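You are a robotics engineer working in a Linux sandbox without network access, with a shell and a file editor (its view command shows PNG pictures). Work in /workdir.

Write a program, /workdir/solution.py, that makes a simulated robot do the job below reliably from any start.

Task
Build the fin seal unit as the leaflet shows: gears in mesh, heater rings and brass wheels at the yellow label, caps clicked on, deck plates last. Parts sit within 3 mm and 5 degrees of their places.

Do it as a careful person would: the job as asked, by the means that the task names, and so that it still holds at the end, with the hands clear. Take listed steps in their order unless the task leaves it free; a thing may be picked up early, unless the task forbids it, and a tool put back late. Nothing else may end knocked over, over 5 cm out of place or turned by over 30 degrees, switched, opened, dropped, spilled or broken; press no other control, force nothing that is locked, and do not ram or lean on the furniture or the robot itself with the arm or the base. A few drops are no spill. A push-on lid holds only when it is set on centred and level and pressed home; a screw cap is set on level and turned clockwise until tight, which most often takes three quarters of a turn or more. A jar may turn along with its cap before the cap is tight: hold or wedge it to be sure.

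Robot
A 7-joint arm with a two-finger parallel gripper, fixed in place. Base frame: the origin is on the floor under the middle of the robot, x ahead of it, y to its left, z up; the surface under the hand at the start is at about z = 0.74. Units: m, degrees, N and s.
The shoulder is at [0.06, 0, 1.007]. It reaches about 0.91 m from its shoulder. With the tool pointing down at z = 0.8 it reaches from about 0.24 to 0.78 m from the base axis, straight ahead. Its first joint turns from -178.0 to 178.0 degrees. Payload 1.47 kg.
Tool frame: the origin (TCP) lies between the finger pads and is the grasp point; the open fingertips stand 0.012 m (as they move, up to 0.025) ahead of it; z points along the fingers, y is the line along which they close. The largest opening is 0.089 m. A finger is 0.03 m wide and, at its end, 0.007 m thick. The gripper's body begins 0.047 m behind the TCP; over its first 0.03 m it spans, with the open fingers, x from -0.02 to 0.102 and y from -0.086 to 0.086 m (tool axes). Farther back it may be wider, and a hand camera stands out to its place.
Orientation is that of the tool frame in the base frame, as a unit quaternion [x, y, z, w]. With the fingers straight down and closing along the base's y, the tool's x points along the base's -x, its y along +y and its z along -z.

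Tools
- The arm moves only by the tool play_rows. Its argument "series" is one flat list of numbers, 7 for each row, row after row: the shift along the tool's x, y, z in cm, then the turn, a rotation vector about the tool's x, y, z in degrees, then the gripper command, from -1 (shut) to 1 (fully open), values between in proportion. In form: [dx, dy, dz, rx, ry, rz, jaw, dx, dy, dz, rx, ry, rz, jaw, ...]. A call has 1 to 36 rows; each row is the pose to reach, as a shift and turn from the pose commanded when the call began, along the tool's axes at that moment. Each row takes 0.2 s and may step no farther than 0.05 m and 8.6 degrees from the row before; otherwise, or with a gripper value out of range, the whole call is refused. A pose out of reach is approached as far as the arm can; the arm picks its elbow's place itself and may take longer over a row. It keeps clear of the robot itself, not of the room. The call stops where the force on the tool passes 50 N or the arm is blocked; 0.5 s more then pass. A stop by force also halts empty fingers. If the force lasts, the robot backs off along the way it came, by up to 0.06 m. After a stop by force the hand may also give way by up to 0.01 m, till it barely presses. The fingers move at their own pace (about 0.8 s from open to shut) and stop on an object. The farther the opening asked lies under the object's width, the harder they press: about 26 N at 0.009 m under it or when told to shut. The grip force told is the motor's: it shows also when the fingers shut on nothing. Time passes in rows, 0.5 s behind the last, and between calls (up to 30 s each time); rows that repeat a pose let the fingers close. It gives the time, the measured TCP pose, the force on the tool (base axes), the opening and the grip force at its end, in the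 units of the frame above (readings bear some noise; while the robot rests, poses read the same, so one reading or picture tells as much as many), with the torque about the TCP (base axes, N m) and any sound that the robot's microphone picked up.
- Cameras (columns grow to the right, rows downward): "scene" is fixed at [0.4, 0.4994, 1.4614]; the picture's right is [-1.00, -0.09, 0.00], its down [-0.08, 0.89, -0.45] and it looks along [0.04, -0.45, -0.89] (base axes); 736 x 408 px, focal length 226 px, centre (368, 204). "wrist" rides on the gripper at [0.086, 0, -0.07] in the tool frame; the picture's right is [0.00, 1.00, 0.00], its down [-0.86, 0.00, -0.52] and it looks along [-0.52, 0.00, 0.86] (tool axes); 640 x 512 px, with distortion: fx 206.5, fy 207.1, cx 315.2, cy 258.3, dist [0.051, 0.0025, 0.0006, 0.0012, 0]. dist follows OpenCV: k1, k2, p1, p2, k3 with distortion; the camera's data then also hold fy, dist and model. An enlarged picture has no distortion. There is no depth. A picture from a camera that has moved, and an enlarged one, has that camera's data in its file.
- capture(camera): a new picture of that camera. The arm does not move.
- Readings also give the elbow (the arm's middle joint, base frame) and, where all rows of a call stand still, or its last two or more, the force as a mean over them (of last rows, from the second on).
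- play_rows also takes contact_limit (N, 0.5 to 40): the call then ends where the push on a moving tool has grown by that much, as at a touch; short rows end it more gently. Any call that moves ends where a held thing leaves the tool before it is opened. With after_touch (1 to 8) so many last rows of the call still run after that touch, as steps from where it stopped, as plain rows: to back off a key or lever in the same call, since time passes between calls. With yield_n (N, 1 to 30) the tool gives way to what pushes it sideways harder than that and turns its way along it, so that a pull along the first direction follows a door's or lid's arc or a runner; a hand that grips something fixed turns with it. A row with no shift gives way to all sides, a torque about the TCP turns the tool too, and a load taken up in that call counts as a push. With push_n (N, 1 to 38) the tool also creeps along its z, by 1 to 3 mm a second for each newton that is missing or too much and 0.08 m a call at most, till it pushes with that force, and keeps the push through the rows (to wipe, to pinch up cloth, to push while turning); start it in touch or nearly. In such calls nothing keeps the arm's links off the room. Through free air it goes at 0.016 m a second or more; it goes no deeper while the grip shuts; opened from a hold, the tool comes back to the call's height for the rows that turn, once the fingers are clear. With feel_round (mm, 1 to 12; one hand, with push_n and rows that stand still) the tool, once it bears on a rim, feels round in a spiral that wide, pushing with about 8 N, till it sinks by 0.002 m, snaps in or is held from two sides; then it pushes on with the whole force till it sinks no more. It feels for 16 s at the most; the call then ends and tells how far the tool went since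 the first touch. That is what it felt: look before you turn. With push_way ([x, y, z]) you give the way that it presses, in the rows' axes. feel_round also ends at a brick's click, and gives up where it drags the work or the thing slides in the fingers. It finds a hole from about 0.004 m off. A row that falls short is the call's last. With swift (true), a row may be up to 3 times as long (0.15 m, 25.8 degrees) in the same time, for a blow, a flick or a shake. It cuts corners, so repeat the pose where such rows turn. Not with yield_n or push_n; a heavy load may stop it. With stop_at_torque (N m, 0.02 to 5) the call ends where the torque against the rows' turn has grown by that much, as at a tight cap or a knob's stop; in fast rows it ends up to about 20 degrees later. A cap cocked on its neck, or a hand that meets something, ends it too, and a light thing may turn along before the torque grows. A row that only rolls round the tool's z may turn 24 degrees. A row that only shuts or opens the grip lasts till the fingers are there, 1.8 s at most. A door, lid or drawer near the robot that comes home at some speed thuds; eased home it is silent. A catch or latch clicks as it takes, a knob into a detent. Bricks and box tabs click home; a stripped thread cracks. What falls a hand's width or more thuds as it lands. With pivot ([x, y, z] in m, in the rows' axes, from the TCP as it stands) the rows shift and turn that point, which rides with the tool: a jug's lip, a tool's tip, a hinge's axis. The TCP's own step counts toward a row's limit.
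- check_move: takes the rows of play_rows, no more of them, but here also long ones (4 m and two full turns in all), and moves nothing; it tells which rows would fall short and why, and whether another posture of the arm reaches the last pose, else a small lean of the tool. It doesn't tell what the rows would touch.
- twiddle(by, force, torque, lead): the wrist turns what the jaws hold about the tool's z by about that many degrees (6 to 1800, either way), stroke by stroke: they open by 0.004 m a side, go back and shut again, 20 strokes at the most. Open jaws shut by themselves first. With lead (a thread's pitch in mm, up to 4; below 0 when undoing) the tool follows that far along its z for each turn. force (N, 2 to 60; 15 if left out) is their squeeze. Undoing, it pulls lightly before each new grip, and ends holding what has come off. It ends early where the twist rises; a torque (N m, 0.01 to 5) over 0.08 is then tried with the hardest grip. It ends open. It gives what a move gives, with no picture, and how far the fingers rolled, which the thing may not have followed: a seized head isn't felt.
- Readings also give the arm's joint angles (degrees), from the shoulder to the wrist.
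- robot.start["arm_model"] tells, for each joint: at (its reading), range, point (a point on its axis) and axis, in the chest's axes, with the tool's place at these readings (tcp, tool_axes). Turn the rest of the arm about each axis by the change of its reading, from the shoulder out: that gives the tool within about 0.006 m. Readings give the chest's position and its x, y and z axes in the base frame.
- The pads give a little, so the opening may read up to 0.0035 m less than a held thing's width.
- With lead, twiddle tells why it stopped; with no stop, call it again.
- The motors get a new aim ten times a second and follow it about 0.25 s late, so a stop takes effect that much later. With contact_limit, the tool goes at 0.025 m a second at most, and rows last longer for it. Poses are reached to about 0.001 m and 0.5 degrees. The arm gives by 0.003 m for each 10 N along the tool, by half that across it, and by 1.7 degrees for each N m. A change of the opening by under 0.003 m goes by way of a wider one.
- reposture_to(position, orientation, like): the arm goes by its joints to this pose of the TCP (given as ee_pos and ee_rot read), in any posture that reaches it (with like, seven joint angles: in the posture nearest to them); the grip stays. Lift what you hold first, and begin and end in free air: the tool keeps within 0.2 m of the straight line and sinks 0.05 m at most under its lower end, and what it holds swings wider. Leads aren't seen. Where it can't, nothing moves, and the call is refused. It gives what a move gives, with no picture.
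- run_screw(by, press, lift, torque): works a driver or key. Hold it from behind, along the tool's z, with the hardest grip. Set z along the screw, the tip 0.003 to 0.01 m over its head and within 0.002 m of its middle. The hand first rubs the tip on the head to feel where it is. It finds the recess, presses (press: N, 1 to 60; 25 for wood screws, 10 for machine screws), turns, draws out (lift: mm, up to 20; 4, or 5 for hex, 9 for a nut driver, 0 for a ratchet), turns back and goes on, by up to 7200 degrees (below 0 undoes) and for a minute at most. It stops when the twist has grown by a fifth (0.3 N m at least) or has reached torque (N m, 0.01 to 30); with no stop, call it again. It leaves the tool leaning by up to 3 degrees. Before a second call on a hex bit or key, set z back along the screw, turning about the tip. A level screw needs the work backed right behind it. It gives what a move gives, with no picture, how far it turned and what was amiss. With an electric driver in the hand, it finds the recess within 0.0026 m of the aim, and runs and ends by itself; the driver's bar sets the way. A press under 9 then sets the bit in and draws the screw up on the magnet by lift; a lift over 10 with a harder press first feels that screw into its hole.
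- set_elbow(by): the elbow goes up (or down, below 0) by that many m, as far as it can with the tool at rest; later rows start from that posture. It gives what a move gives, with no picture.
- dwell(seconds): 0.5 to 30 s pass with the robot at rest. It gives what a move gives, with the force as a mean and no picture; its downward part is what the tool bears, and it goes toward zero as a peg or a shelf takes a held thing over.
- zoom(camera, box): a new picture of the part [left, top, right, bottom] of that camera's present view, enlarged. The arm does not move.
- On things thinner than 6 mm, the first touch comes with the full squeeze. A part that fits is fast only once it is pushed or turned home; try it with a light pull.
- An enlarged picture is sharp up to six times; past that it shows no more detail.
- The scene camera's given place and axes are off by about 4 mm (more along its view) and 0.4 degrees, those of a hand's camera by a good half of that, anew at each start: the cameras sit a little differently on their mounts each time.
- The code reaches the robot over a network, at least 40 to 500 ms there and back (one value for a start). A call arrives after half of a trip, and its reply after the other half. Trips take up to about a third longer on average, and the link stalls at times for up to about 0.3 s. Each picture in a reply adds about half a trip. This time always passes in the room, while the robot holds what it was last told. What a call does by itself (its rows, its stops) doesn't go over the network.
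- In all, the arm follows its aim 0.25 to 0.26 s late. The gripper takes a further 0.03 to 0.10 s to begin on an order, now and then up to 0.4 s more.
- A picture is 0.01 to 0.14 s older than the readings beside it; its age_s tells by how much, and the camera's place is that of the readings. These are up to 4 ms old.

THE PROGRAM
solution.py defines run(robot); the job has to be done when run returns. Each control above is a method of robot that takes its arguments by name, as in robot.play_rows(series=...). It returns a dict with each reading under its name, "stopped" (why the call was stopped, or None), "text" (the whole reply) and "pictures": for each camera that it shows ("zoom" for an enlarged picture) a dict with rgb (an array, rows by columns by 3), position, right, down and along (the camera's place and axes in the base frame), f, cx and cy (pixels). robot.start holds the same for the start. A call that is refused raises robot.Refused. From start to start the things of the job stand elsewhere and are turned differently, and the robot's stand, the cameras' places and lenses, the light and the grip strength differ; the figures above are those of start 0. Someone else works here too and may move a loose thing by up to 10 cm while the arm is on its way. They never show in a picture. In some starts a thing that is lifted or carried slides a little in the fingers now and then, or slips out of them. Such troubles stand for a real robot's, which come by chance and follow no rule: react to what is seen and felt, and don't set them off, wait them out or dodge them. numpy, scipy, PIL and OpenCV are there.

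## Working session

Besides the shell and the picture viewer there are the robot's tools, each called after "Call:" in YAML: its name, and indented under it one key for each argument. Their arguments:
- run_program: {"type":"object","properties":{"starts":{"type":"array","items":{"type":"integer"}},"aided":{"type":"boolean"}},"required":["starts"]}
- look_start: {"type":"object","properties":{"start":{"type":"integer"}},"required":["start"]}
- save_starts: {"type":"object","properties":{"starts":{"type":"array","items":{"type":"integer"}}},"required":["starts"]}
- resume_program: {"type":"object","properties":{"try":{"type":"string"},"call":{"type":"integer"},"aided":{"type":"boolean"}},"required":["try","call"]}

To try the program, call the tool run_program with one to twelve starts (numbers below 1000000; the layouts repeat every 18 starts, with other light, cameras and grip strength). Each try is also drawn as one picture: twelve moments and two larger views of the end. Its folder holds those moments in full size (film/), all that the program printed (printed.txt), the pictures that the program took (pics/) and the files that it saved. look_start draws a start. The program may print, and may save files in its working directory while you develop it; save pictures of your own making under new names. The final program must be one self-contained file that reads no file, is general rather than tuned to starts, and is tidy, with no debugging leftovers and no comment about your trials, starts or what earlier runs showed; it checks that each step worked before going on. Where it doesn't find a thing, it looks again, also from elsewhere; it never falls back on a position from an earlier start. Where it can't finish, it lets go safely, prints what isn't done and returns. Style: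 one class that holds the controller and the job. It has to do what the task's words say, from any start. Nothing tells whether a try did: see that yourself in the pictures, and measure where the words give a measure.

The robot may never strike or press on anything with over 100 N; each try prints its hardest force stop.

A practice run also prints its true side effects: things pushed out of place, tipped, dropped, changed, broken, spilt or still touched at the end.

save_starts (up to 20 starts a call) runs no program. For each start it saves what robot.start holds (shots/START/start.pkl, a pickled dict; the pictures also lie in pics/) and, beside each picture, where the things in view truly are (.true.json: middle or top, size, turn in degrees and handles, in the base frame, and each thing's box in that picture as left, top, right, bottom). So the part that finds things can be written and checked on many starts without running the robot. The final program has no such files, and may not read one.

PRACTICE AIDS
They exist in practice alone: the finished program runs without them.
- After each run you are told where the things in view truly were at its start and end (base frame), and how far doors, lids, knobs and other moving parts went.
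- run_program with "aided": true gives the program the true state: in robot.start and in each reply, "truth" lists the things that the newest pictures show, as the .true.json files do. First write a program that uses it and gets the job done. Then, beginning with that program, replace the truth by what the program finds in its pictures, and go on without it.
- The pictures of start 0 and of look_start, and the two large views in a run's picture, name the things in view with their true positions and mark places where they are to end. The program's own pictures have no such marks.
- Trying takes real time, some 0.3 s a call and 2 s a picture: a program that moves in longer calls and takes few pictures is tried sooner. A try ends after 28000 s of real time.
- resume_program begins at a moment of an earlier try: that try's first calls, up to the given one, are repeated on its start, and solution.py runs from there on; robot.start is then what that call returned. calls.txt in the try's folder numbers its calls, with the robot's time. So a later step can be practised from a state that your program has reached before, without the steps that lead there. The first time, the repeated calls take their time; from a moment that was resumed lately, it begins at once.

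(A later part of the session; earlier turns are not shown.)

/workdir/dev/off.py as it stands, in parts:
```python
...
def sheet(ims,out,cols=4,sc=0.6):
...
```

View /workdir/pics/a.png

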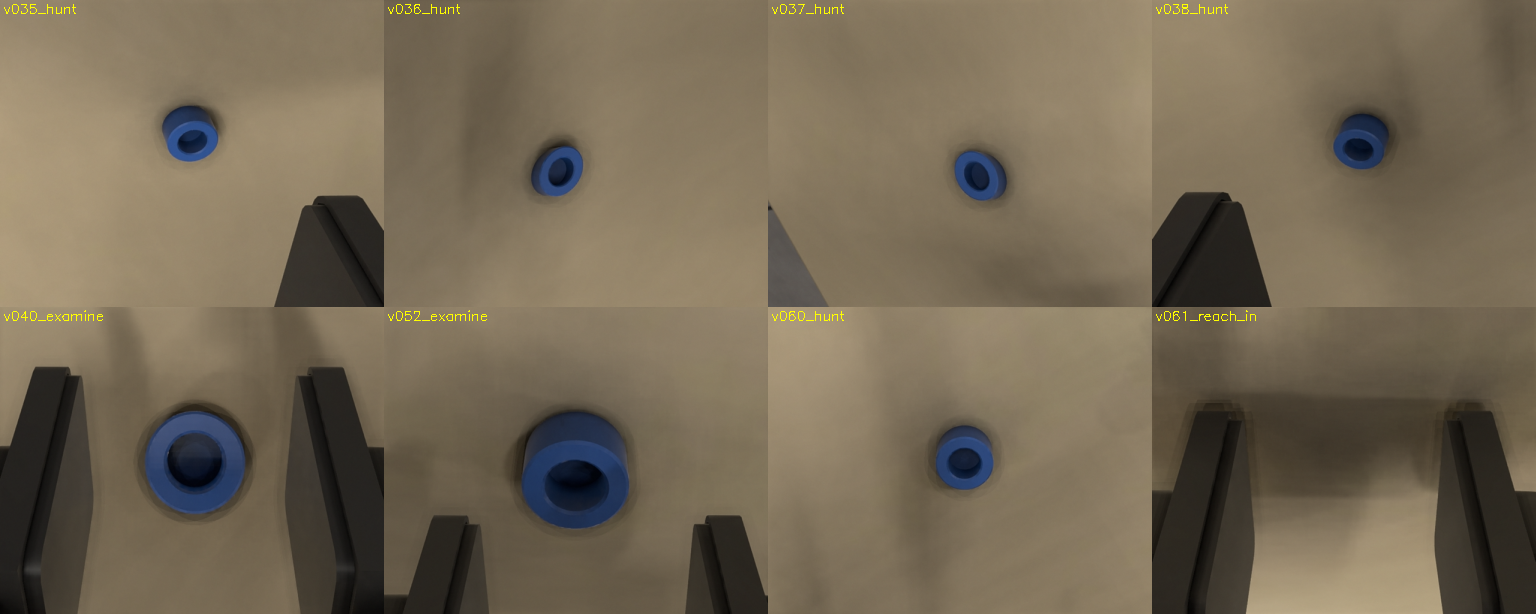

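Call:
run_program:
  starts: [131,132,133,134,135,136,137,138,139,140,141,142]

```text
start 131: the program ran to its end; ended at 911 s after 519 calls; force stops 0; side effects: none; picture: runs/042_start131/film.png
truly, at the start (base frame, m): fin seal base middle [0.525, 0.428, 0.783], turned -54.0 degrees; steel gear middle [0.233, 0.409, 0.749], turned 81.0 degrees; plain spacer middle [0.164, 0.438, 0.747], turned -105.0 degrees; green pulling wheel middle [0.514, 0.168, 0.746], turned 51.0 degrees; steel gear middle [0.15, 0.517, 0.749], turned 43.0 degrees; plain spacer middle [0.105, 0.67, 0.747], turned -62.0 degrees; green pulling wheel middle [0.578, 0.226, 0.746], turned -40.0 degrees; steel gear middle [0.359, 0.549, 0.749], turned -16.0 degrees; heater ring middle [0.732, 0.047, 0.747], turned -7.0 degrees; brass sealing wheel middle [0.619, 0.1, 0.746], turned -80.0 degrees; steel gear middle [0.276, 0.498, 0.749], turned 173.0 degrees; heater ring middle [0.863, 0.11, 0.747], turned 162.0 degrees; brass sealing wheel middle [0.689, 0.252, 0.746], turned -173.0 degrees; nylon idler gear middle [0.411, 0.657, 0.749], turned -172.0 degrees; deck plate middle [0.337, 0.27, 0.75], turned -44.0 degrees; deck plate middle [0.407, 0.337, 0.75], turned -45.0 degrees
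truly, at the end (base frame, m): fin seal base middle [0.525, 0.428, 0.783], turned -54.0 degrees; steel gear middle [0.532, 0.377, 0.766], turned 11.0 degrees; green pulling wheel middle [0.519, 0.479, 0.796], turned 149.0 degrees; steel gear middle [0.478, 0.449, 0.766], turned 32.0 degrees; green pulling wheel middle [0.478, 0.449, 0.796], turned 22.0 degrees; steel gear middle [0.518, 0.479, 0.766], turned 15.0 degrees; heater ring middle [0.532, 0.377, 0.783], turned 26.0 degrees; brass sealing wheel middle [0.572, 0.406, 0.796], turned -158.0 degrees; steel gear middle [0.572, 0.407, 0.766], turned -164.0 degrees; heater ring middle [0.572, 0.406, 0.783], turned 175.0 degrees; brass sealing wheel middle [0.532, 0.377, 0.796], turned -106.0 degrees; nylon idler gear middle [0.545, 0.442, 0.766], turned 163.0 degrees; deck plate middle [0.503, 0.411, 0.83], turned 126.0 degrees; deck plate middle [0.548, 0.444, 0.83], turned -54.0 degrees
The fin seal unit is built.

start 132: the program ran to its end; ended at 733 s after 493 calls; force stops 0; side effects: none; picture: runs/042_start132/film.png
truly, at the start (base frame, m): fin seal base middle [0.672, -0.03, 0.783], turned -74.0 degrees; steel gear middle [0.441, 0.176, 0.749], turned -161.0 degrees; plain spacer middle [0.677, 0.19, 0.747], turned 122.0 degrees; green pulling wheel middle [0.419, -0.327, 0.746], turned 174.0 degrees; steel gear middle [0.428, 0.294, 0.749], turned -125.0 degrees; plain spacer middle [0.62, 0.381, 0.747], turned 180.0 degrees; green pulling wheel middle [0.502, -0.27, 0.746], turned 154.0 degrees; steel gear middle [0.558, 0.154, 0.749], turned 0.0 degrees; heater ring middle [0.519, -0.435, 0.747], turned 82.0 degrees; brass sealing wheel middle [0.523, -0.357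, 0.746], turned -107.0 degrees; steel gear middle [0.537, 0.279, 0.749], turned -87.0 degrees; heater ring middle [0.645, -0.499, 0.747], turned 125.0 degrees; brass sealing wheel middle [0.61, -0.367, 0.746], turned 10.0 degrees; nylon idler gear middle [0.757, 0.189, 0.749], turned -176.0 degrees; deck plate middle [0.433, -0.026, 0.75], turned -94.0 degrees; deck plate middle [0.521, -0.084, 0.75], turned -87.0 degrees
truly, at the end (base frame, m): fin seal base middle [0.672, -0.03, 0.783], turned -74.0 degrees; steel gear middle [0.66, -0.08, 0.766], turned -38.0 degrees; green pulling wheel middle [0.635, 0.006, 0.796], turned -172.0 degrees; steel gear middle [0.635, 0.006, 0.766], turned -2.0 degrees; green pulling wheel middle [0.683, 0.02, 0.796], turned 128.0 degrees; steel gear middle [0.683, 0.02, 0.766], turned -11.0 degrees; heater ring middle [0.708, -0.066, 0.783], turned -171.0 degrees; brass sealing wheel middle [0.66, -0.08, 0.796], turned -109.0 degrees; steel gear middle [0.708, -0.066, 0.766], turned -137.0 degrees; heater ring middle [0.66, -0.08, 0.783], turned 142.0 degrees; brass sealing wheel middle [0.708, -0.066, 0.796], turned -8.0 degrees; nylon idler gear middle [0.695, -0.023, 0.766], turned 176.0 degrees; deck plate middle [0.645, -0.038, 0.83], turned 106.0 degrees; deck plate middle [0.699, -0.022, 0.83], turned -74.0 degrees
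Attempt 1: the idler is not where it was seen.
Attempt 1: the heater ring does not lie as it was seen.
The fin seal unit is built.

start 133: the program ran to its end; ended at 672 s after 441 calls; force stops 0; side effects: none; picture: runs/042_start133/film.png
truly, at the start (base frame, m): fin seal base middle [0.446, 0.46, 0.783], turned 136.0 degrees; steel gear middle [0.152, 0.397, 0.749], turned -93.0 degrees; green pulling wheel middle [0.478, 0.153, 0.746], turned 54.0 degrees; steel gear middle [0.138, 0.523, 0.749], turned -133.0 degrees; plain spacer middle [0.009, 0.494, 0.747], turned -139.0 degrees; green pulling wheel middle [0.55, 0.279, 0.746], turned -37.0 degrees; steel gear middle [0.25, 0.529, 0.749], turned 160.0 degrees; heater ring middle [0.751, 0.021, 0.747], turned 136.0 degrees; brass sealing wheel middle [0.525, 0.09, 0.746], turned 54.0 degrees; steel gear middle [0.2, 0.598, 0.749], turned 36.0 degrees; heater ring middle [0.665, 0.219, 0.747], turned 112.0 degrees; brass sealing wheel middle [0.589, 0.168, 0.746], turned -34.0 degrees; nylon idler gear middle [0.309, 0.597, 0.749], turned -46.0 degrees; deck plate middle [0.268, 0.257, 0.75], turned -44.0 degrees; deck plate middle [0.354, 0.312, 0.75], turned -47.0 degrees; shaft cap middle [0.243, 0.641, 0.747], turned 32.0 degrees
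truly, at the end (base frame, m): fin seal base middle [0.446, 0.46, 0.783], turned 136.0 degrees; green pulling wheel middle [0.496, 0.447, 0.796], turned 38.0 degrees; green pulling wheel middle [0.461, 0.41, 0.796], turned -92.0 degrees; steel gear middle [0.461, 0.411, 0.766], turned 91.0 degrees; brass sealing wheel middle [0.396, 0.473, 0.796], turned 166.0 degrees; steel gear middle [0.396, 0.473, 0.766], turned 56.0 degrees; brass sealing wheel middle [0.431, 0.509, 0.796], turned 46.0 degrees; nylon idler gear middle [0.428, 0.442, 0.766], turned -88.0 degrees; deck plate middle [0.465, 0.48, 0.83], turned -44.0 degrees; deck plate middle [0.427, 0.44, 0.83], turned 136.0 degrees
Attempt 1: the idler does not lie as it was seen.
The fin seal unit is built.

start 134: the program ran to its end; ended at 941 s after 490 calls; force stops 0; side effects: none; picture: runs/042_start134/film.png
truly, at the start (base frame, m): fin seal base middle [0.648, -0.035, 0.783], turned -89.0 degrees; steel gear middle [0.453, 0.129, 0.749], turned 8.0 degrees; plain spacer middle [0.582, 0.291, 0.747], turned 147.0 degrees; green pulling wheel middle [0.456, -0.272, 0.746], turned -100.0 degrees; steel gear middle [0.473, 0.335, 0.749], turned 124.0 degrees; plain spacer middle [0.781, 0.222, 0.747], turned 60.0 degrees; green pulling wheel middle [0.543, -0.273, 0.746], turned 173.0 degrees; steel gear middle [0.653, 0.162, 0.749], turned -88.0 degrees; heater ring middle [0.486, -0.466, 0.747], turned -29.0 degrees; brass sealing wheel middle [0.466, -0.391, 0.746], turned 132.0 degrees; steel gear middle [0.573, 0.147, 0.749], turned -175.0 degrees; heater ring middle [0.571, -0.482, 0.747], turned -67.0 degrees; brass sealing wheel middle [0.66, -0.335, 0.746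], turned 97.0 degrees; nylon idler gear middle [0.724, 0.171, 0.749], turned 95.0 degrees; deck plate middle [0.44, -0.051, 0.75], turned -100.0 degrees; deck plate middle [0.537, -0.044, 0.75], turned -90.0 degrees
truly, at the end (base frame, m): fin seal base middle [0.648, -0.035, 0.783], turned -89.0 degrees; steel gear middle [0.624, -0.08, 0.766], turned 126.0 degrees; green pulling wheel middle [0.672, 0.011, 0.796], turned 4.0 degrees; steel gear middle [0.674, -0.079, 0.766], turned 49.0 degrees; green pulling wheel middle [0.622, 0.01, 0.796], turned 164.0 degrees; steel gear middle [0.672, 0.011, 0.766], turned -59.0 degrees; heater ring middle [0.674, -0.079, 0.783], turned -42.0 degrees; brass sealing wheel middle [0.624, -0.08, 0.796], turned 124.0 degrees; steel gear middle [0.622, 0.01, 0.766], turned 37.0 degrees; brass sealing wheel middle [0.674, -0.079, 0.796], turned 56.0 degrees; nylon idler gear middle [0.673, -0.034, 0.766], turned 86.0 degrees; deck plate middle [0.62, -0.036, 0.83], turned 91.0 degrees; deck plate middle [0.676, -0.034, 0.83], turned -89.0 degrees
Attempt 1: the heater ring does not lie as it was seen.
The fin seal unit is built.

start 135: the program ran to its end; ended at 760 s after 515 calls; force stops 0; side effects: none; picture: runs/042_start135/film.png
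truly, at the start (base frame, m): fin seal base middle [0.729, -0.055, 0.783], turned -98.0 degrees; steel gear middle [0.542, 0.147, 0.749], turned 179.0 degrees; plain spacer middle [0.478, 0.352, 0.747], turned 166.0 degrees; green pulling wheel middle [0.483, -0.253, 0.746], turned -129.0 degrees; steel gear middle [0.515, 0.265, 0.749], turned -96.0 degrees; plain spacer middle [0.498, 0.205, 0.747], turned -50.0 degrees; green pulling wheel middle [0.606, -0.277, 0.746], turned -159.0 degrees; steel gear middle [0.644, 0.145, 0.749], turned 59.0 degrees; heater ring middle [0.515, -0.504, 0.747], turned 89.0 degrees; brass sealing wheel middle [0.485, -0.361, 0.746], turned 75.0 degrees; steel gear middle [0.641, 0.251, 0.749], turned -131.0 degrees; heater ring middle [0.665, -0.551, 0.747], turned -155.0 degrees; brass sealing wheel middle [0.608, -0.384, 0.746], turned -144.0 degrees; nylon idler gear middle [0.792, 0.164, 0.749], turned 81.0 degrees; deck plate middle [0.483, -0.042, 0.75], turned -83.0 degrees; deck plate middle [0.579, -0.085, 0.75], turned -92.0 degrees
truly, at the end (base frame, m): fin seal base middle [0.729, -0.055, 0.783], turned -98.0 degrees; steel gear middle [0.711, -0.007, 0.766], turned -170.0 degrees; green pulling wheel middle [0.76, -0.014, 0.796], turned -27.0 degrees; steel gear middle [0.698, -0.096, 0.766], turned -97.0 degrees; green pulling wheel middle [0.711, -0.007, 0.796], turned -65.0 degrees; steel gear middle [0.747, -0.103, 0.766], turned 19.0 degrees; heater ring middle [0.747, -0.103, 0.783], turned -3.0 degrees; brass sealing wheel middle [0.748, -0.103, 0.796], turned 177.0 degrees; steel gear middle [0.76, -0.014, 0.766], turned -125.0 degrees; heater ring middle [0.698, -0.096, 0.783], turned -68.0 degrees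; brass sealing wheel middle [0.698, -0.096, 0.796], turned -170.0 degrees; nylon idler gear middle [0.754, -0.058, 0.766], turned 59.0 degrees; deck plate middle [0.756, -0.059, 0.83], turned -98.0 degrees; deck plate middle [0.701, -0.051, 0.83], turned 82.0 degrees
Attempt 1: the green wheel sits badly in the fingers.
The fin seal unit is built.

start 136: the program ran to its end; ended at 821 s after 530 calls; force stops 0; side effects: none; picture: runs/042_start136/film.png
truly, at the start (base frame, m): fin seal base middle [0.639, -0.012, 0.783], turned 82.0 degrees; steel gear middle [0.416, 0.196, 0.749], turned 106.0 degrees; plain spacer middle [0.386, 0.274, 0.747], turned 20.0 degrees; green pulling wheel middle [0.406, -0.271, 0.746], turned -47.0 degrees; steel gear middle [0.462, 0.408, 0.749], turned -105.0 degrees; plain spacer middle [0.501, 0.245, 0.747], turned -143.0 degrees; green pulling wheel middle [0.527, -0.197, 0.746], turned -79.0 degrees; steel gear middle [0.571, 0.194, 0.749], turned 66.0 degrees; heater ring middle [0.386, -0.422, 0.747], turned -122.0 degrees; brass sealing wheel middle [0.458, -0.357, 0.746], turned 72.0 degrees; steel gear middle [0.599, 0.35, 0.749], turned 30.0 degrees; heater ring middle [0.533, -0.398, 0.747], turned -73.0 degrees; brass sealing wheel middle [0.607, -0.358, 0.746], turned -22.0 degrees; nylon idler gear middle [0.648, 0.169, 0.749], turned 91.0 degrees; deck plate middle [0.383, -0.007, 0.75], turned -94.0 degrees; deck plate middle [0.49, -0.009, 0.75], turned -92.0 degrees
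truly, at the end (base frame, m): fin seal base middle [0.639, -0.012, 0.783], turned 82.0 degrees; steel gear middle [0.621, 0.037, 0.766], turned 97.0 degrees; green pulling wheel middle [0.657, -0.06, 0.796], turned -55.0 degrees; green pulling wheel middle [0.608, -0.053, 0.796], turned 10.0 degrees; brass sealing wheel middle [0.67, 0.029, 0.796], turned -157.0 degrees; steel gear middle [0.608, -0.053, 0.766], turned -48.0 degrees; brass sealing wheel middle [0.62, 0.036, 0.796], turned 84.0 degrees; nylon idler gear middle [0.614, -0.008, 0.766], turned 54.0 degrees; deck plate middle [0.667, -0.016, 0.83], turned -98.0 degrees; deck plate middle [0.611, -0.007, 0.83], turned 82.0 degrees
Attempt 1: the steel gear slipped out of the fingers.
Attempt 1: the brass wheel sits badly in the fingers.
The fin seal unit is built.

start 137: the program ran to its end; ended at 845 s after 491 calls; force stops 0; side effects: none; picture: runs/042_start137/film.png
truly, at the start (base frame, m): fin seal base middle [0.622, -0.109, 0.783], turned -92.0 degrees; steel gear middle [0.382, 0.099, 0.749], turned -29.0 degrees; plain spacer middle [0.422, 0.239, 0.747], turned 28.0 degrees; green pulling wheel middle [0.461, -0.291, 0.746], turned -19.0 degrees; steel gear middle [0.335, 0.218, 0.749], turned -50.0 degrees; plain spacer middle [0.766, 0.226, 0.747], turned -6.0 degrees; green pulling wheel middle [0.53, -0.288, 0.746], turned -92.0 degrees; steel gear middle [0.558, 0.076, 0.749], turned -79.0 degrees; heater ring middle [0.421, -0.524, 0.747], turned -89.0 degrees; brass sealing wheel middle [0.375, -0.346, 0.746], turned -39.0 degrees; steel gear middle [0.557, 0.182, 0.749], turned -72.0 degrees; heater ring middle [0.549, -0.472, 0.747], turned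 81.0 degrees; brass sealing wheel middle [0.466, -0.376, 0.746], turned 49.0 degrees; nylon idler gear middle [0.709, 0.147, 0.749], turned -155.0 degrees; deck plate middle [0.399, -0.114, 0.75], turned -91.0 degrees; deck plate middle [0.475, -0.081, 0.75], turned -88.0 degrees
truly, at the end (base frame, m): fin seal base middle [0.622, -0.109, 0.783], turned -92.0 degrees; steel gear middle [0.645, -0.155, 0.766], turned -84.0 degrees; green pulling wheel middle [0.649, -0.065, 0.796], turned -55.0 degrees; steel gear middle [0.595, -0.153, 0.766], turned -129.0 degrees; green pulling wheel middle [0.598, -0.063, 0.796], turned -96.0 degrees; steel gear middle [0.599, -0.063, 0.766], turned -2.0 degrees; heater ring middle [0.645, -0.155, 0.783], turned -85.0 degrees; brass sealing wheel middle [0.645, -0.155, 0.796], turned -75.0 degrees; steel gear middle [0.649, -0.065, 0.766], turned -137.0 degrees; brass sealing wheel middle [0.595, -0.153, 0.796], turned 37.0 degrees; nylon idler gear middle [0.646, -0.11, 0.766], turned -159.0 degrees; deck plate middle [0.594, -0.109, 0.83], turned 88.0 degrees; deck plate middle [0.65, -0.111, 0.83], turned -92.0 degrees; fin seal leaflet middle [0.834, -0.237, 0.873], turned -93.0 degrees
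The fin seal unit is built.

start 138: the program ran to its end; ended at 770 s after 533 calls; force stops 0; side effects: none; picture: runs/042_start138/film.png
truly, at the start (base frame, m): fin seal base middle [0.699, -0.207, 0.783], turned 88.0 degrees; steel gear middle [0.464, 0.052, 0.749], turned -38.0 degrees; plain spacer middle [0.69, 0.171, 0.747], turned -162.0 degrees; green pulling wheel middle [0.432, -0.337, 0.746], turned -16.0 degrees; steel gear middle [0.462, 0.207, 0.749], turned 108.0 degrees; plain spacer middle [0.51, 0.313, 0.747], turned 116.0 degrees; green pulling wheel middle [0.58, -0.35, 0.746], turned -90.0 degrees; steel gear middle [0.693, -0.014, 0.749], turned -157.0 degrees; heater ring middle [0.521, -0.61, 0.747], turned 143.0 degrees; brass sealing wheel middle [0.503, -0.471, 0.746], turned -157.0 degrees; steel gear middle [0.581, 0.09, 0.749], turned -92.0 degrees; heater ring middle [0.573, -0.419, 0.747], turned 72.0 degrees; brass sealing wheel middle [0.507, -0.332, 0.746], turned -82.0 degrees; nylon idler gear middle [0.653, 0.111, 0.749], turned -103.0 degrees; deck plate middle [0.427, -0.148, 0.75], turned -88.0 degrees; deck plate middle [0.54, -0.157, 0.75], turned -97.0 degrees
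truly, at the end (base frame, m): fin seal base middle [0.699, -0.207, 0.783], turned 88.0 degrees; steel gear middle [0.672, -0.251, 0.766], turned -84.0 degrees; green pulling wheel middle [0.672, -0.251, 0.796], turned -64.0 degrees; green pulling wheel middle [0.722, -0.253, 0.796], turned -106.0 degrees; steel gear middle [0.676, -0.161, 0.766], turned 168.0 degrees; brass sealing wheel middle [0.675, -0.161, 0.796], turned -179.0 degrees; heater ring middle [0.675, -0.161, 0.783], turned 153.0 degrees; brass sealing wheel middle [0.725, -0.163, 0.796], turned -90.0 degrees; nylon idler gear middle [0.674, -0.207, 0.766], turned -114.0 degrees; deck plate middle [0.726, -0.209, 0.83], turned -92.0 degrees; deck plate middle [0.67, -0.207, 0.83], turned 88.0 degrees
Attempt 1: the steel gear slipped out of the fingers.
Attempt 2: the steel gear does not lie as it was seen.
Attempt 1: the brass wheel slipped out of the fingers.
The fin seal unit is built.

start 139: the program ran to its end; ended at 770 s after 545 calls; force stops 0; side effects: none; picture: runs/042_start139/film.png
truly, at the start (base frame, m): fin seal base middle [0.696, -0.074, 0.783], turned -94.0 degrees; steel gear middle [0.506, 0.173, 0.749], turned 46.0 degrees; plain spacer middle [0.69, 0.216, 0.747], turned 171.0 degrees; green pulling wheel middle [0.505, -0.226, 0.746], turned 109.0 degrees; steel gear middle [0.471, 0.301, 0.749], turned -105.0 degrees; plain spacer middle [0.572, 0.455, 0.747], turned -84.0 degrees; green pulling wheel middle [0.642, -0.282, 0.746], turned -107.0 degrees; steel gear middle [0.62, 0.172, 0.749], turned -93.0 degrees; heater ring middle [0.569, -0.53, 0.747], turned -38.0 degrees; brass sealing wheel middle [0.519, -0.413, 0.746], turned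 -127.0 degrees; steel gear middle [0.606, 0.299, 0.749], turned 146.0 degrees; heater ring middle [0.684, -0.444, 0.747], turned 162.0 degrees; brass sealing wheel middle [0.61, -0.369, 0.746], turned -68.0 degrees; nylon idler gear middle [0.677, 0.106, 0.749], turned -180.0 degrees; deck plate middle [0.491, -0.011, 0.75], turned -95.0 degrees; deck plate middle [0.576, -0.05, 0.75], turned -90.0 degrees
truly, at the end (base frame, m): fin seal base middle [0.696, -0.074, 0.783], turned -94.0 degrees; steel gear middle [0.668, -0.118, 0.766], turned 159.0 degrees; green pulling wheel middle [0.724, -0.031, 0.796], turned 63.0 degrees; steel gear middle [0.674, -0.028, 0.766], turned -4.0 degrees; green pulling wheel middle [0.674, -0.028, 0.796], turned -41.0 degrees; steel gear middle [0.718, -0.12, 0.766], turned -156.0 degrees; heater ring middle [0.668, -0.118, 0.783], turned 2.0 degrees; brass sealing wheel middle [0.718, -0.121, 0.796], turned -157.0 degrees; steel gear middle [0.723, -0.031, 0.766], turned 150.0 degrees; heater ring middle [0.718, -0.121, 0.783], turned 61.0 degrees; brass sealing wheel middle [0.668, -0.118, 0.796], turned -90.0 degrees; nylon idler gear middle [0.721, -0.076, 0.766], turned 176.0 degrees; deck plate middle [0.668, -0.072, 0.83], turned 87.0 degrees; deck plate middle [0.723, -0.076, 0.83], turned -94.0 degrees
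The fin seal unit is built.

start 140: the program ran to its end; ended at 638 s after 438 calls; force stops 0; side effects: none; picture: runs/042_start140/film.png
truly, at the start (base frame, m): fin seal base middle [0.591, -0.118, 0.783], turned -92.0 degrees; steel gear middle [0.394, 0.091, 0.749], turned -119.0 degrees; plain spacer middle [0.668, 0.197, 0.747], turned 116.0 degrees; green pulling wheel middle [0.444, -0.367, 0.746], turned -71.0 degrees; steel gear middle [0.41, 0.224, 0.749], turned -109.0 degrees; plain spacer middle [0.619, 0.053, 0.747], turned 39.0 degrees; green pulling wheel middle [0.525, -0.295, 0.746], turned -86.0 degrees; steel gear middle [0.513, 0.096, 0.749], turned -109.0 degrees; heater ring middle [0.428, -0.618, 0.747], turned 111.0 degrees; brass sealing wheel middle [0.413, -0.476, 0.746], turned 53.0 degrees; steel gear middle [0.503, 0.194, 0.749], turned -115.0 degrees; heater ring middle [0.57, -0.452, 0.747], turned 58.0 degrees; brass sealing wheel middle [0.541, -0.369, 0.746], turned -83.0 degrees; nylon idler gear middle [0.669, 0.131, 0.749], turned -70.0 degrees; deck plate middle [0.379, -0.162, 0.75], turned -87.0 degrees; deck plate middle [0.467, -0.122, 0.75], turned -89.0 degrees
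truly, at the end (base frame, m): fin seal base middle [0.591, -0.118, 0.783], turned -92.0 degrees; steel gear middle [0.564, -0.162, 0.766], turned -17.0 degrees; green pulling wheel middle [0.567, -0.072, 0.796], turned -74.0 degrees; steel gear middle [0.617, -0.074, 0.766], turned 171.0 degrees; green pulling wheel middle [0.617, -0.074, 0.796], turned -123.0 degrees; steel gear middle [0.614, -0.164, 0.766], turned -138.0 degrees; brass sealing wheel middle [0.565, -0.162, 0.796], turned 49.0 degrees; steel gear middle [0.567, -0.072, 0.766], turned 88.0 degrees; brass sealing wheel middle [0.615, -0.164, 0.796], turned -127.0 degrees; nylon idler gear middle [0.616, -0.119, 0.766], turned -91.0 degrees; deck plate middle [0.563, -0.117, 0.83], turned 88.0 degrees; deck plate middle [0.619, -0.119, 0.83], turned -92.0 degrees
The fin seal unit is built.

start 141: the program ran to its end; ended at 777 s after 505 calls; force stops 0; side effects: none; picture: runs/042_start141/film.png
truly, at the start (base frame, m): fin seal base middle [0.613, -0.035, 0.783], turned -94.0 degrees; steel gear middle [0.419, 0.159, 0.749], turned -6.0 degrees; plain spacer middle [0.786, 0.305, 0.747], turned 60.0 degrees; green pulling wheel middle [0.493, -0.338, 0.746], turned 162.0 degrees; steel gear middle [0.411, 0.312, 0.749], turned -6.0 degrees; plain spacer middle [0.369, 0.239, 0.747], turned 36.0 degrees; green pulling wheel middle [0.579, -0.244, 0.746], turned -22.0 degrees; steel gear middle [0.517, 0.152, 0.749], turned -81.0 degrees; heater ring middle [0.575, -0.39, 0.747], turned -34.0 degrees; brass sealing wheel middle [0.402, -0.351, 0.746], turned -93.0 degrees; steel gear middle [0.549, 0.263, 0.749], turned 4.0 degrees; heater ring middle [0.698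, -0.48, 0.747], turned 119.0 degrees; brass sealing wheel middle [0.654, -0.396, 0.746], turned -68.0 degrees; nylon idler gear middle [0.768, 0.123, 0.749], turned 24.0 degrees; deck plate middle [0.385, -0.015, 0.75], turned -94.0 degrees; deck plate middle [0.473, -0.066, 0.75], turned -91.0 degrees
truly, at the end (base frame, m): fin seal base middle [0.613, -0.035, 0.783], turned -94.0 degrees; steel gear middle [0.585, -0.078, 0.766], turned 123.0 degrees; green pulling wheel middle [0.592, 0.012, 0.796], turned -116.0 degrees; steel gear middle [0.592, 0.011, 0.766], turned 176.0 degrees; green pulling wheel middle [0.642, 0.008, 0.796], turned 68.0 degrees; steel gear middle [0.642, 0.008, 0.766], turned -68.0 degrees; brass sealing wheel middle [0.635, -0.082, 0.796], turned -123.0 degrees; steel gear middle [0.635, -0.082, 0.766], turned -67.0 degrees; heater ring middle [0.635, -0.082, 0.783], turned -155.0 degrees; brass sealing wheel middle [0.585, -0.078, 0.796], turned -93.0 degrees; nylon idler gear middle [0.638, -0.037, 0.766], turned 19.0 degrees; deck plate middle [0.586, -0.034, 0.83], turned 86.0 degrees; deck plate middle [0.641, -0.038, 0.83], turned -94.0 degrees
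The fin seal unit is built.

start 142: the program ran to its end; ended at 826 s after 551 calls; force stops 0; side effects: none; picture: runs/042_start142/film.png
truly, at the start (base frame, m): fin seal base middle [0.613, -0.138, 0.783], turned -86.0 degrees; steel gear middle [0.43, 0.042, 0.749], turned -103.0 degrees; plain spacer middle [0.729, 0.016, 0.747], turned -116.0 degrees; green pulling wheel middle [0.46, -0.309, 0.746], turned -105.0 degrees; steel gear middle [0.435, 0.154, 0.749], turned -80.0 degrees; plain spacer middle [0.702, 0.108, 0.747], turned 80.0 degrees; green pulling wheel middle [0.552, -0.392, 0.746], turned -170.0 degrees; steel gear middle [0.547, 0.049, 0.749], turned -61.0 degrees; heater ring middle [0.486, -0.51, 0.747], turned -139.0 degrees; brass sealing wheel middle [0.428, -0.398, 0.746], turned -6.0 degrees; steel gear middle [0.602, 0.147, 0.749], turned 159.0 degrees; heater ring middle [0.68, -0.586, 0.747], turned 170.0 degrees; brass sealing wheel middle [0.59, -0.473, 0.746], turned -148.0 degrees; nylon idler gear middle [0.641, 0.045, 0.749], turned 80.0 degrees; deck plate middle [0.392, -0.143, 0.75], turned -92.0 degrees; deck plate middle [0.482, -0.138, 0.75], turned -89.0 degrees
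truly, at the end (base frame, m): fin seal base middle [0.613, -0.138, 0.783], turned -86.0 degrees; steel gear middle [0.591, -0.185, 0.766], turned 40.0 degrees; green pulling wheel middle [0.634, -0.092, 0.796], turned -143.0 degrees; steel gear middle [0.635, -0.092, 0.766], turned -132.0 degrees; green pulling wheel middle [0.585, -0.095, 0.796], turned -168.0 degrees; steel gear middle [0.641, -0.181, 0.766], turned -95.0 degrees; heater ring middle [0.641, -0.182, 0.783], turned -137.0 degrees; brass sealing wheel middle [0.591, -0.185, 0.796], turned 173.0 degrees; steel gear middle [0.585, -0.095, 0.766], turned 113.0 degrees; brass sealing wheel middle [0.641, -0.181, 0.796], turned -169.0 degrees; nylon idler gear middle [0.638, -0.137, 0.766], turned 70.0 degrees; deck plate middle [0.641, -0.137, 0.83], turned -86.0 degrees; deck plate middle [0.585, -0.141, 0.83], turned 94.0 degrees
Attempt 1: the deck plate is not seen on its seat.
The fin seal unit is built.
```

```bash
cd /workdir && cp solution.py dev/solution_final_042.py && cat > dev/e36.py <<'EOF'
from off import *
# true end positions copied from the run's reply: base (x,y,turn), decks (x,y,turn), wheels, idler
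R={131:((525,428,-54),[(503,411,126),(548,444,-54)],[(519,479),(478,449),(572,406),(532,377)],(545,442)),
132:((672,-30,-74),[(645,-38,106),(699,-22,-74)],[(635,6),(683,20),(660,-80),(708,-66)],(695,-23)),
133:((446,460,136),[(465,480,-44),(427,440,136)],[(496,447),(461,410),(396,473),(431,509)],(428,442)),
134:((648,-35,-89),[(620,-36,91),(676,-34,-89)],[(672,11),(622,10),(624,-80),(674,-79)],(673,-34)),
135:((729,-55,-98),[(756,-59,-98),(701,-51,82)],[(760,-14),(711,-7),(748,-103),(698,-96)],(754,-58)),
136:((639,-12,82),[(667,-16,-98),(611,-7,82)],[(657,-60),(608,-53),(670,29),(620,36)],(614,-8)),
137:((622,-109,-92),[(594,-109,88),(650,-111,-92)],[(649,-65),(598,-63),(645,-155),(595,-153)],(646,-110)),
138:((699,-207,88),[(726,-209,-92),(670,-207,88)],[(672,-251),(722,-253),(675,-161),(725,-163)],(674,-207)),
139:((696,-74,-94),[(668,-72,87),(723,-76,-94)],[(724,-31),(674,-28),(718,-121),(668,-118)],(721,-76)),
140:((591,-118,-92),[(563,-117,88),(619,-119,-92)],[(567,-72),(617,-74),(565,-162),(615,-164)],(616,-119)),
141:((613,-35,-94),[(586,-34,86),(641,-38,-94)],[(592,12),(642,8),(635,-82),(585,-78)],(638,-37)),
142:((613,-138,-86),[(641,-137,-86),(585,-141,94)],[(634,-92),(585,-95),(591,-185),(641,-181)],(638,-137))}
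for s,(b,decks,wheels,idler) in R.items():
    loc=lambda p:(complex(*p[:2])-complex(*b[:2]))*np.exp(-1j*np.radians(b[2]))
    d=[min(abs(loc(p)-1j*k*28.06) for k in (1,-1)) for p in decks]; a=[abs((p[2]-b[2]+90)%180-90) for p in decks]
    w=[min(abs(loc(p)-(x+1j*k*25)) for k in (1,-1)) for p,x in zip(wheels,(-45,-45,45,45))]
    print(s,'deck mm',np.round(d,1),'deg',a,'wheels',np.round(w,1),'idler',round(abs(loc(idler)-25j),1))
ims=[]
for s in R:
    fs=sorted(glob.glob(f'runs/042_start{s}/pics/*_zoom.png'))
    ims.append((np.array(Image.open(f'runs/042_start{s}/film.png').convert('RGB'))[400:600,960:1280],s))
sheet(ims,'pics/a.png',4,0.7)
EOF
python3 dev/e36.py; head -c 600 runs/042_start131/calls.txt | head -5; ls runs/042_start131/pics | tail -8; python3 -c "
from PIL import Image; import glob
print(Image.open(sorted(glob.glob('/workdir/runs/042_start131/film/*'))[-1]).size)"; grep -v '#D$' dev/src.py | sed -n '/def measure_hold/,/def recover/p'
```

```text
131 deck mm [0.9 0.6] deg [0, 0] wheels [0.2 0.8 0.4 0.8] idler 0.7
132 deck mm [0.3 0.3] deg [0, 0] wheels [0.7 0.6 0.4 0.6] idler 1.0
133 deck mm [0.5 0.5] deg [0, 0] wheels [0.4 0.8 0.4 0.2] idler 0.6
134 deck mm [0.5 0.5] deg [0, 0] wheels [0.6 0.5 0.5 0.6] idler 0.6
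135 deck mm [0.8 0.2] deg [0, 0] wheels [0.1 0.5 0.5 0.1] idler 0.5
136 deck mm [0.2 1.1] deg [0, 0] wheels [0.5 0.1 0.1 0.5] idler 0.6
137 deck mm [1. 1.] deg [0, 0] wheels [0.5 0.6 0.4 0.5] idler 1.0
138 deck mm [1.5 1.4] deg [0, 0] wheels [0.5 0.4 0.6 0.6] idler 0.9
139 deck mm [0. 1.] deg [1, 0] wheels [0.2 0.7 0.4 0.9] idler 0.3
140 deck mm [0. 0.] deg [0, 0] wheels [0.6 0.6 0.6 0.6] idler 0.1
141 deck mm [1.4 1. ] deg [0, 0] wheels [0.9 0.9 0.4 0.2] idler 0.3
142 deck mm [1. 1.] deg [0, 0] wheels [1.  0.2 0.4 0.2] idler 0.7
1 1.8 s reposture_to
2 2.1 s zoom
3 3.9 s reposture_to
4 4.3 s zoom
5 7.2 s reposture_to
551_zoom.json
551_zoom.png
561_zoom.json
561_zoom.png
563_zoom.json
563_zoom.png
571_zoom.json
571_zoom.png
(640, 400)
    def measure_hold(self, lead):
        """Measures how the part sits in the fingers now: it may have turned, slid or tipped on the way.

        It is taken to be level and as deep in the fingers as it was, unless a free fit is better by lead.
        """
        (name, _, hold, _), tool = self.held, self.measured()
        kind, frame = KINDS[name], self.chain(tool, hold)
        view = self.look(self.span(name, frame, 0.01))
        phases = np.arange(-4, 5) * 40 / kind.teeth if kind.teeth else [0]
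        slides = self.grid(9 * MM, 0.5 * MM)[:, [0, 2, 1]]
        ranges, turn = (MM, 0.7 * MM, 0.5 * MM), 3.0 if kind.teeth else 0.0

        def spun(frame):
            return [Frame(frame.pos, frame.rot * self.spin(phase)) for phase in phases]

        level = self.best_match(view, name, spun(frame), tool.rot.apply(slides[np.abs(slides[:, 2]) < 1e-6]))
        level, share = self.fit([view], name, level, (2 * MM, 0.5 * MM, 0.05 * MM, 0, 0, turn), ranges, tool.rot)
        tips = [self.turned(level, tool.pos, tool.rot.apply([0, tip, 0])) for tip in np.arange(-20, 21, 2.5)]
        free = self.best_match(view, name, tips, tool.rot.apply(slides))
        free = self.best_match(view, name, spun(free), tool.rot.apply(self.grid(MM, 0.5 * MM)[:, [0, 2, 1]]))
        free, free_share = self.fit([view], name, free, (2 * MM, 0.5 * MM, 2 * MM, 0, 2, turn), ranges, tool.rot)
        if abs(free.pos[2] - level.pos[2]) > 2 * MM:
            lead = min(lead, 0.03)
        now = self.chain(self.invert(tool), free if free_share > share + lead else level)
        now.pos[1] = hold.pos[1]
        self.held = self.held._replace(frame=now)
        middle = self.place(now, [0, 0, kind.height])
        if max(share, free_share) < 0.4 or abs(middle[0]) > 8 * MM or now.rot.apply(UP)[2] > -np.cos(np.radians(6)):
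            raise RuntimeError(f"the {name} sits badly in the fingers")

    def lower(self, tool):
        """Lowers the part toward its seat until it bears; gives the height that is left."""
        self.rise(tool.pos[2] - self.measured().pos[2] - 2.5 * MM, contact_limit=6)
        left = self.measured().pos[2] - tool.pos[2]
        return left

    def wiggle(self, slot, on_top):
        """Gives way to any side load, presses lightly and works the part about, till bore or teeth find their way."""
        start = Frame(self.aim.pos + SIDE_GIVE * np.multiply(self.state["wrist_force"], [1, 1, 0]), self.aim.rot)
        teeth, pivot = KINDS[slot.name].teeth, self.place(start, self.held.frame.pos)
        swing = 180 / teeth if teeth and not on_top else 0.8
        reach = 2 * MM if on_top else 0.6 * MM
        poses = []
        for angle in np.linspace(0, 4 * np.pi, 19):
            pose = self.turned(start, pivot, swing * np.sin(angle / 2) * UP)
            poses.append(Frame(pose.pos + [reach * np.cos(angle), reach * np.sin(angle), -1.5 * MM], pose.rot))
        self.play(poses + [start])

    def press(self, reach):
        """Presses down, at most twice, until a click is heard."""
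        for depth in (reach, 4 * MM):
            if not self.clicked:
                self.rise(-depth, contact_limit=24)

    def press_from_above(self, slot):
        """Presses a cap that has not clicked in the grip with the shut fingertips."""
        top = self.seat(slot).pos + (KINDS["cap"].height + self.fingertip(0.0)) * UP
        obstacles = self.obstacles(slot)
        tool = max((self.leaned(Frame(top, self.downward(heading)), top) for heading in range(0, 360, 10)),
                   key=lambda tool: self.rate(tool, 0.0, obstacles))
        self.opening = 0.0
        self.travel(self.raised(tool))
        self.settle(self.lifted(tool, 0.01))
        self.press(0.018)
        self.rise_clear()

    def try_cap(self, slot):
        """Tries a cap with a light pull. One that is not fast comes off, to be set on anew."""
        seat, grip, obstacles = self.seat(slot), KINDS["cap"].grip, self.obstacles(slot)
        tool = max((self.leaned(self.grasp("cap", seat, heading), seat.pos) for heading in range(0, 360, 10)),
                   key=lambda tool: self.rate(tool, grip + FINGER_GAP, obstacles))
        self.reach_in({"name": "cap", "frame": seat}, tool, grip + FINGER_GAP)
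        self.close_on({"name": "cap", "frame": seat}, tool, grip)
        start, load = self.aim, self.state["wrist_force"][2]
        for height in np.arange(1.5, 8, 1.5) * MM:
            self.play([self.lifted(start, height)])
            if self.state["wrist_force"][2] < load - 3:
                self.play([start])
                self.let_go()
                return
        raise RuntimeError("the cap did not click on")

    def insert(self, slot, tool, lead):
        """Brings the part down its shaft or onto its pins; tells whether it got to its seat."""
        entry = {"idler": STUB_TOP, "deck plate": PIN_TOP}.get(slot.name, SHAFT_TOP) - slot.z
        home = {"cap": 4 * MM, "deck plate": 2.2 * MM}.get(slot.name, 3.5 * MM)
        self.play([self.lifted(tool, entry + 0.012)], contact_limit=6)
        self.measure_hold(lead)
        tool = self.nearest_pose(slot, tool)
        self.settle(self.lifted(tool, entry + 4 * MM), lever=0.15 if slot.name == "deck plate" else 0.06)
        self.clicked = False
        left = self.lower(tool)
        for _ in range(2):
            if left > home:
                self.wiggle(slot, left > entry - 2 * MM)
                left = self.lower(tool)
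        return left <= home

    def install(self, slot):
        """Carries the part in the hand to the unit and leaves it on its seat."""
        self.focus = self.seat(slot).pos
        self.travel(self.raised(self.choose_pose(slot)))
        if not self.base_in_place():
            self.locate_base()
            self.travel(self.raised(self.choose_pose(slot)))
        tool = self.choose_pose(slot)
        if not any(self.insert(slot, tool, lead) for lead in (0.15, 0.0, 0.15)):
            raise RuntimeError(f"the {slot.name} does not go home")
        if slot.name == "cap":
            self.press(8 * MM)
        self.let_go()
        if not (self.clicked or self.is_seated(slot)):
            raise RuntimeError(f"the {slot.name} is not seen on its seat")

    def is_seated(self, slot, least_share=0.5):
        """Whether a look from where the hand is shows the part on its seat."""
        kind, seat = KINDS[slot.name], self.seat(slot)
        view = self.look(self.span(slot.name, seat, 0.02))
        turns = np.arange(9) * 40 / kind.teeth if kind.teeth else [0]
        frame = self.best_match(view, slot.name, [Frame(seat.pos, self.spin(turn) * seat.rot) for turn in turns],
                                self.grid(MM, 0.5 * MM))
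        freedom = (0.5 * MM, 0.5 * MM, MM, 0, 0, 3.0 if kind.teeth else 0.0)
        frame, share = self.fit([view], slot.name, frame, freedom, (MM, 0.7 * MM, 0.5 * MM))
        return share > least_share and np.linalg.norm(frame.pos - seat.pos) < 3.5 * MM

    def has_landed(self, slot):
        """Whether a part that was lost has come to lie just where it belongs, as seen from two sides."""
        seat = self.seat(slot)
        for turn in np.array([110, 20]) * np.copysign(1, self.wrist_turn(self.aim)):
            self.travel(self.raised(Frame(seat.pos, self.downward(self.polar(seat.pos)[1] + turn))))
            if not self.is_seated(slot, 0.65):
                return False
        return True

    def nearest_pose(self, slot, tool):
        """The pose next to the given one that brings the part, as it is now held, to its seat."""
        seat, kind = self.seat(slot), KINDS[slot.name]
        turn = self.yaw(tool.rot * self.held.frame.rot) - self.yaw(seat.rot)
        turn -= self.wrap(turn, 360 / kind.teeth if kind.teeth else 360 if slot.name == "deck plate" else 1)
        return self.tool_for(Frame(seat.pos, self.spin(turn) * seat.rot))

    # ---------------------------------------------------------------- the job

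    def recover(self, name):
```

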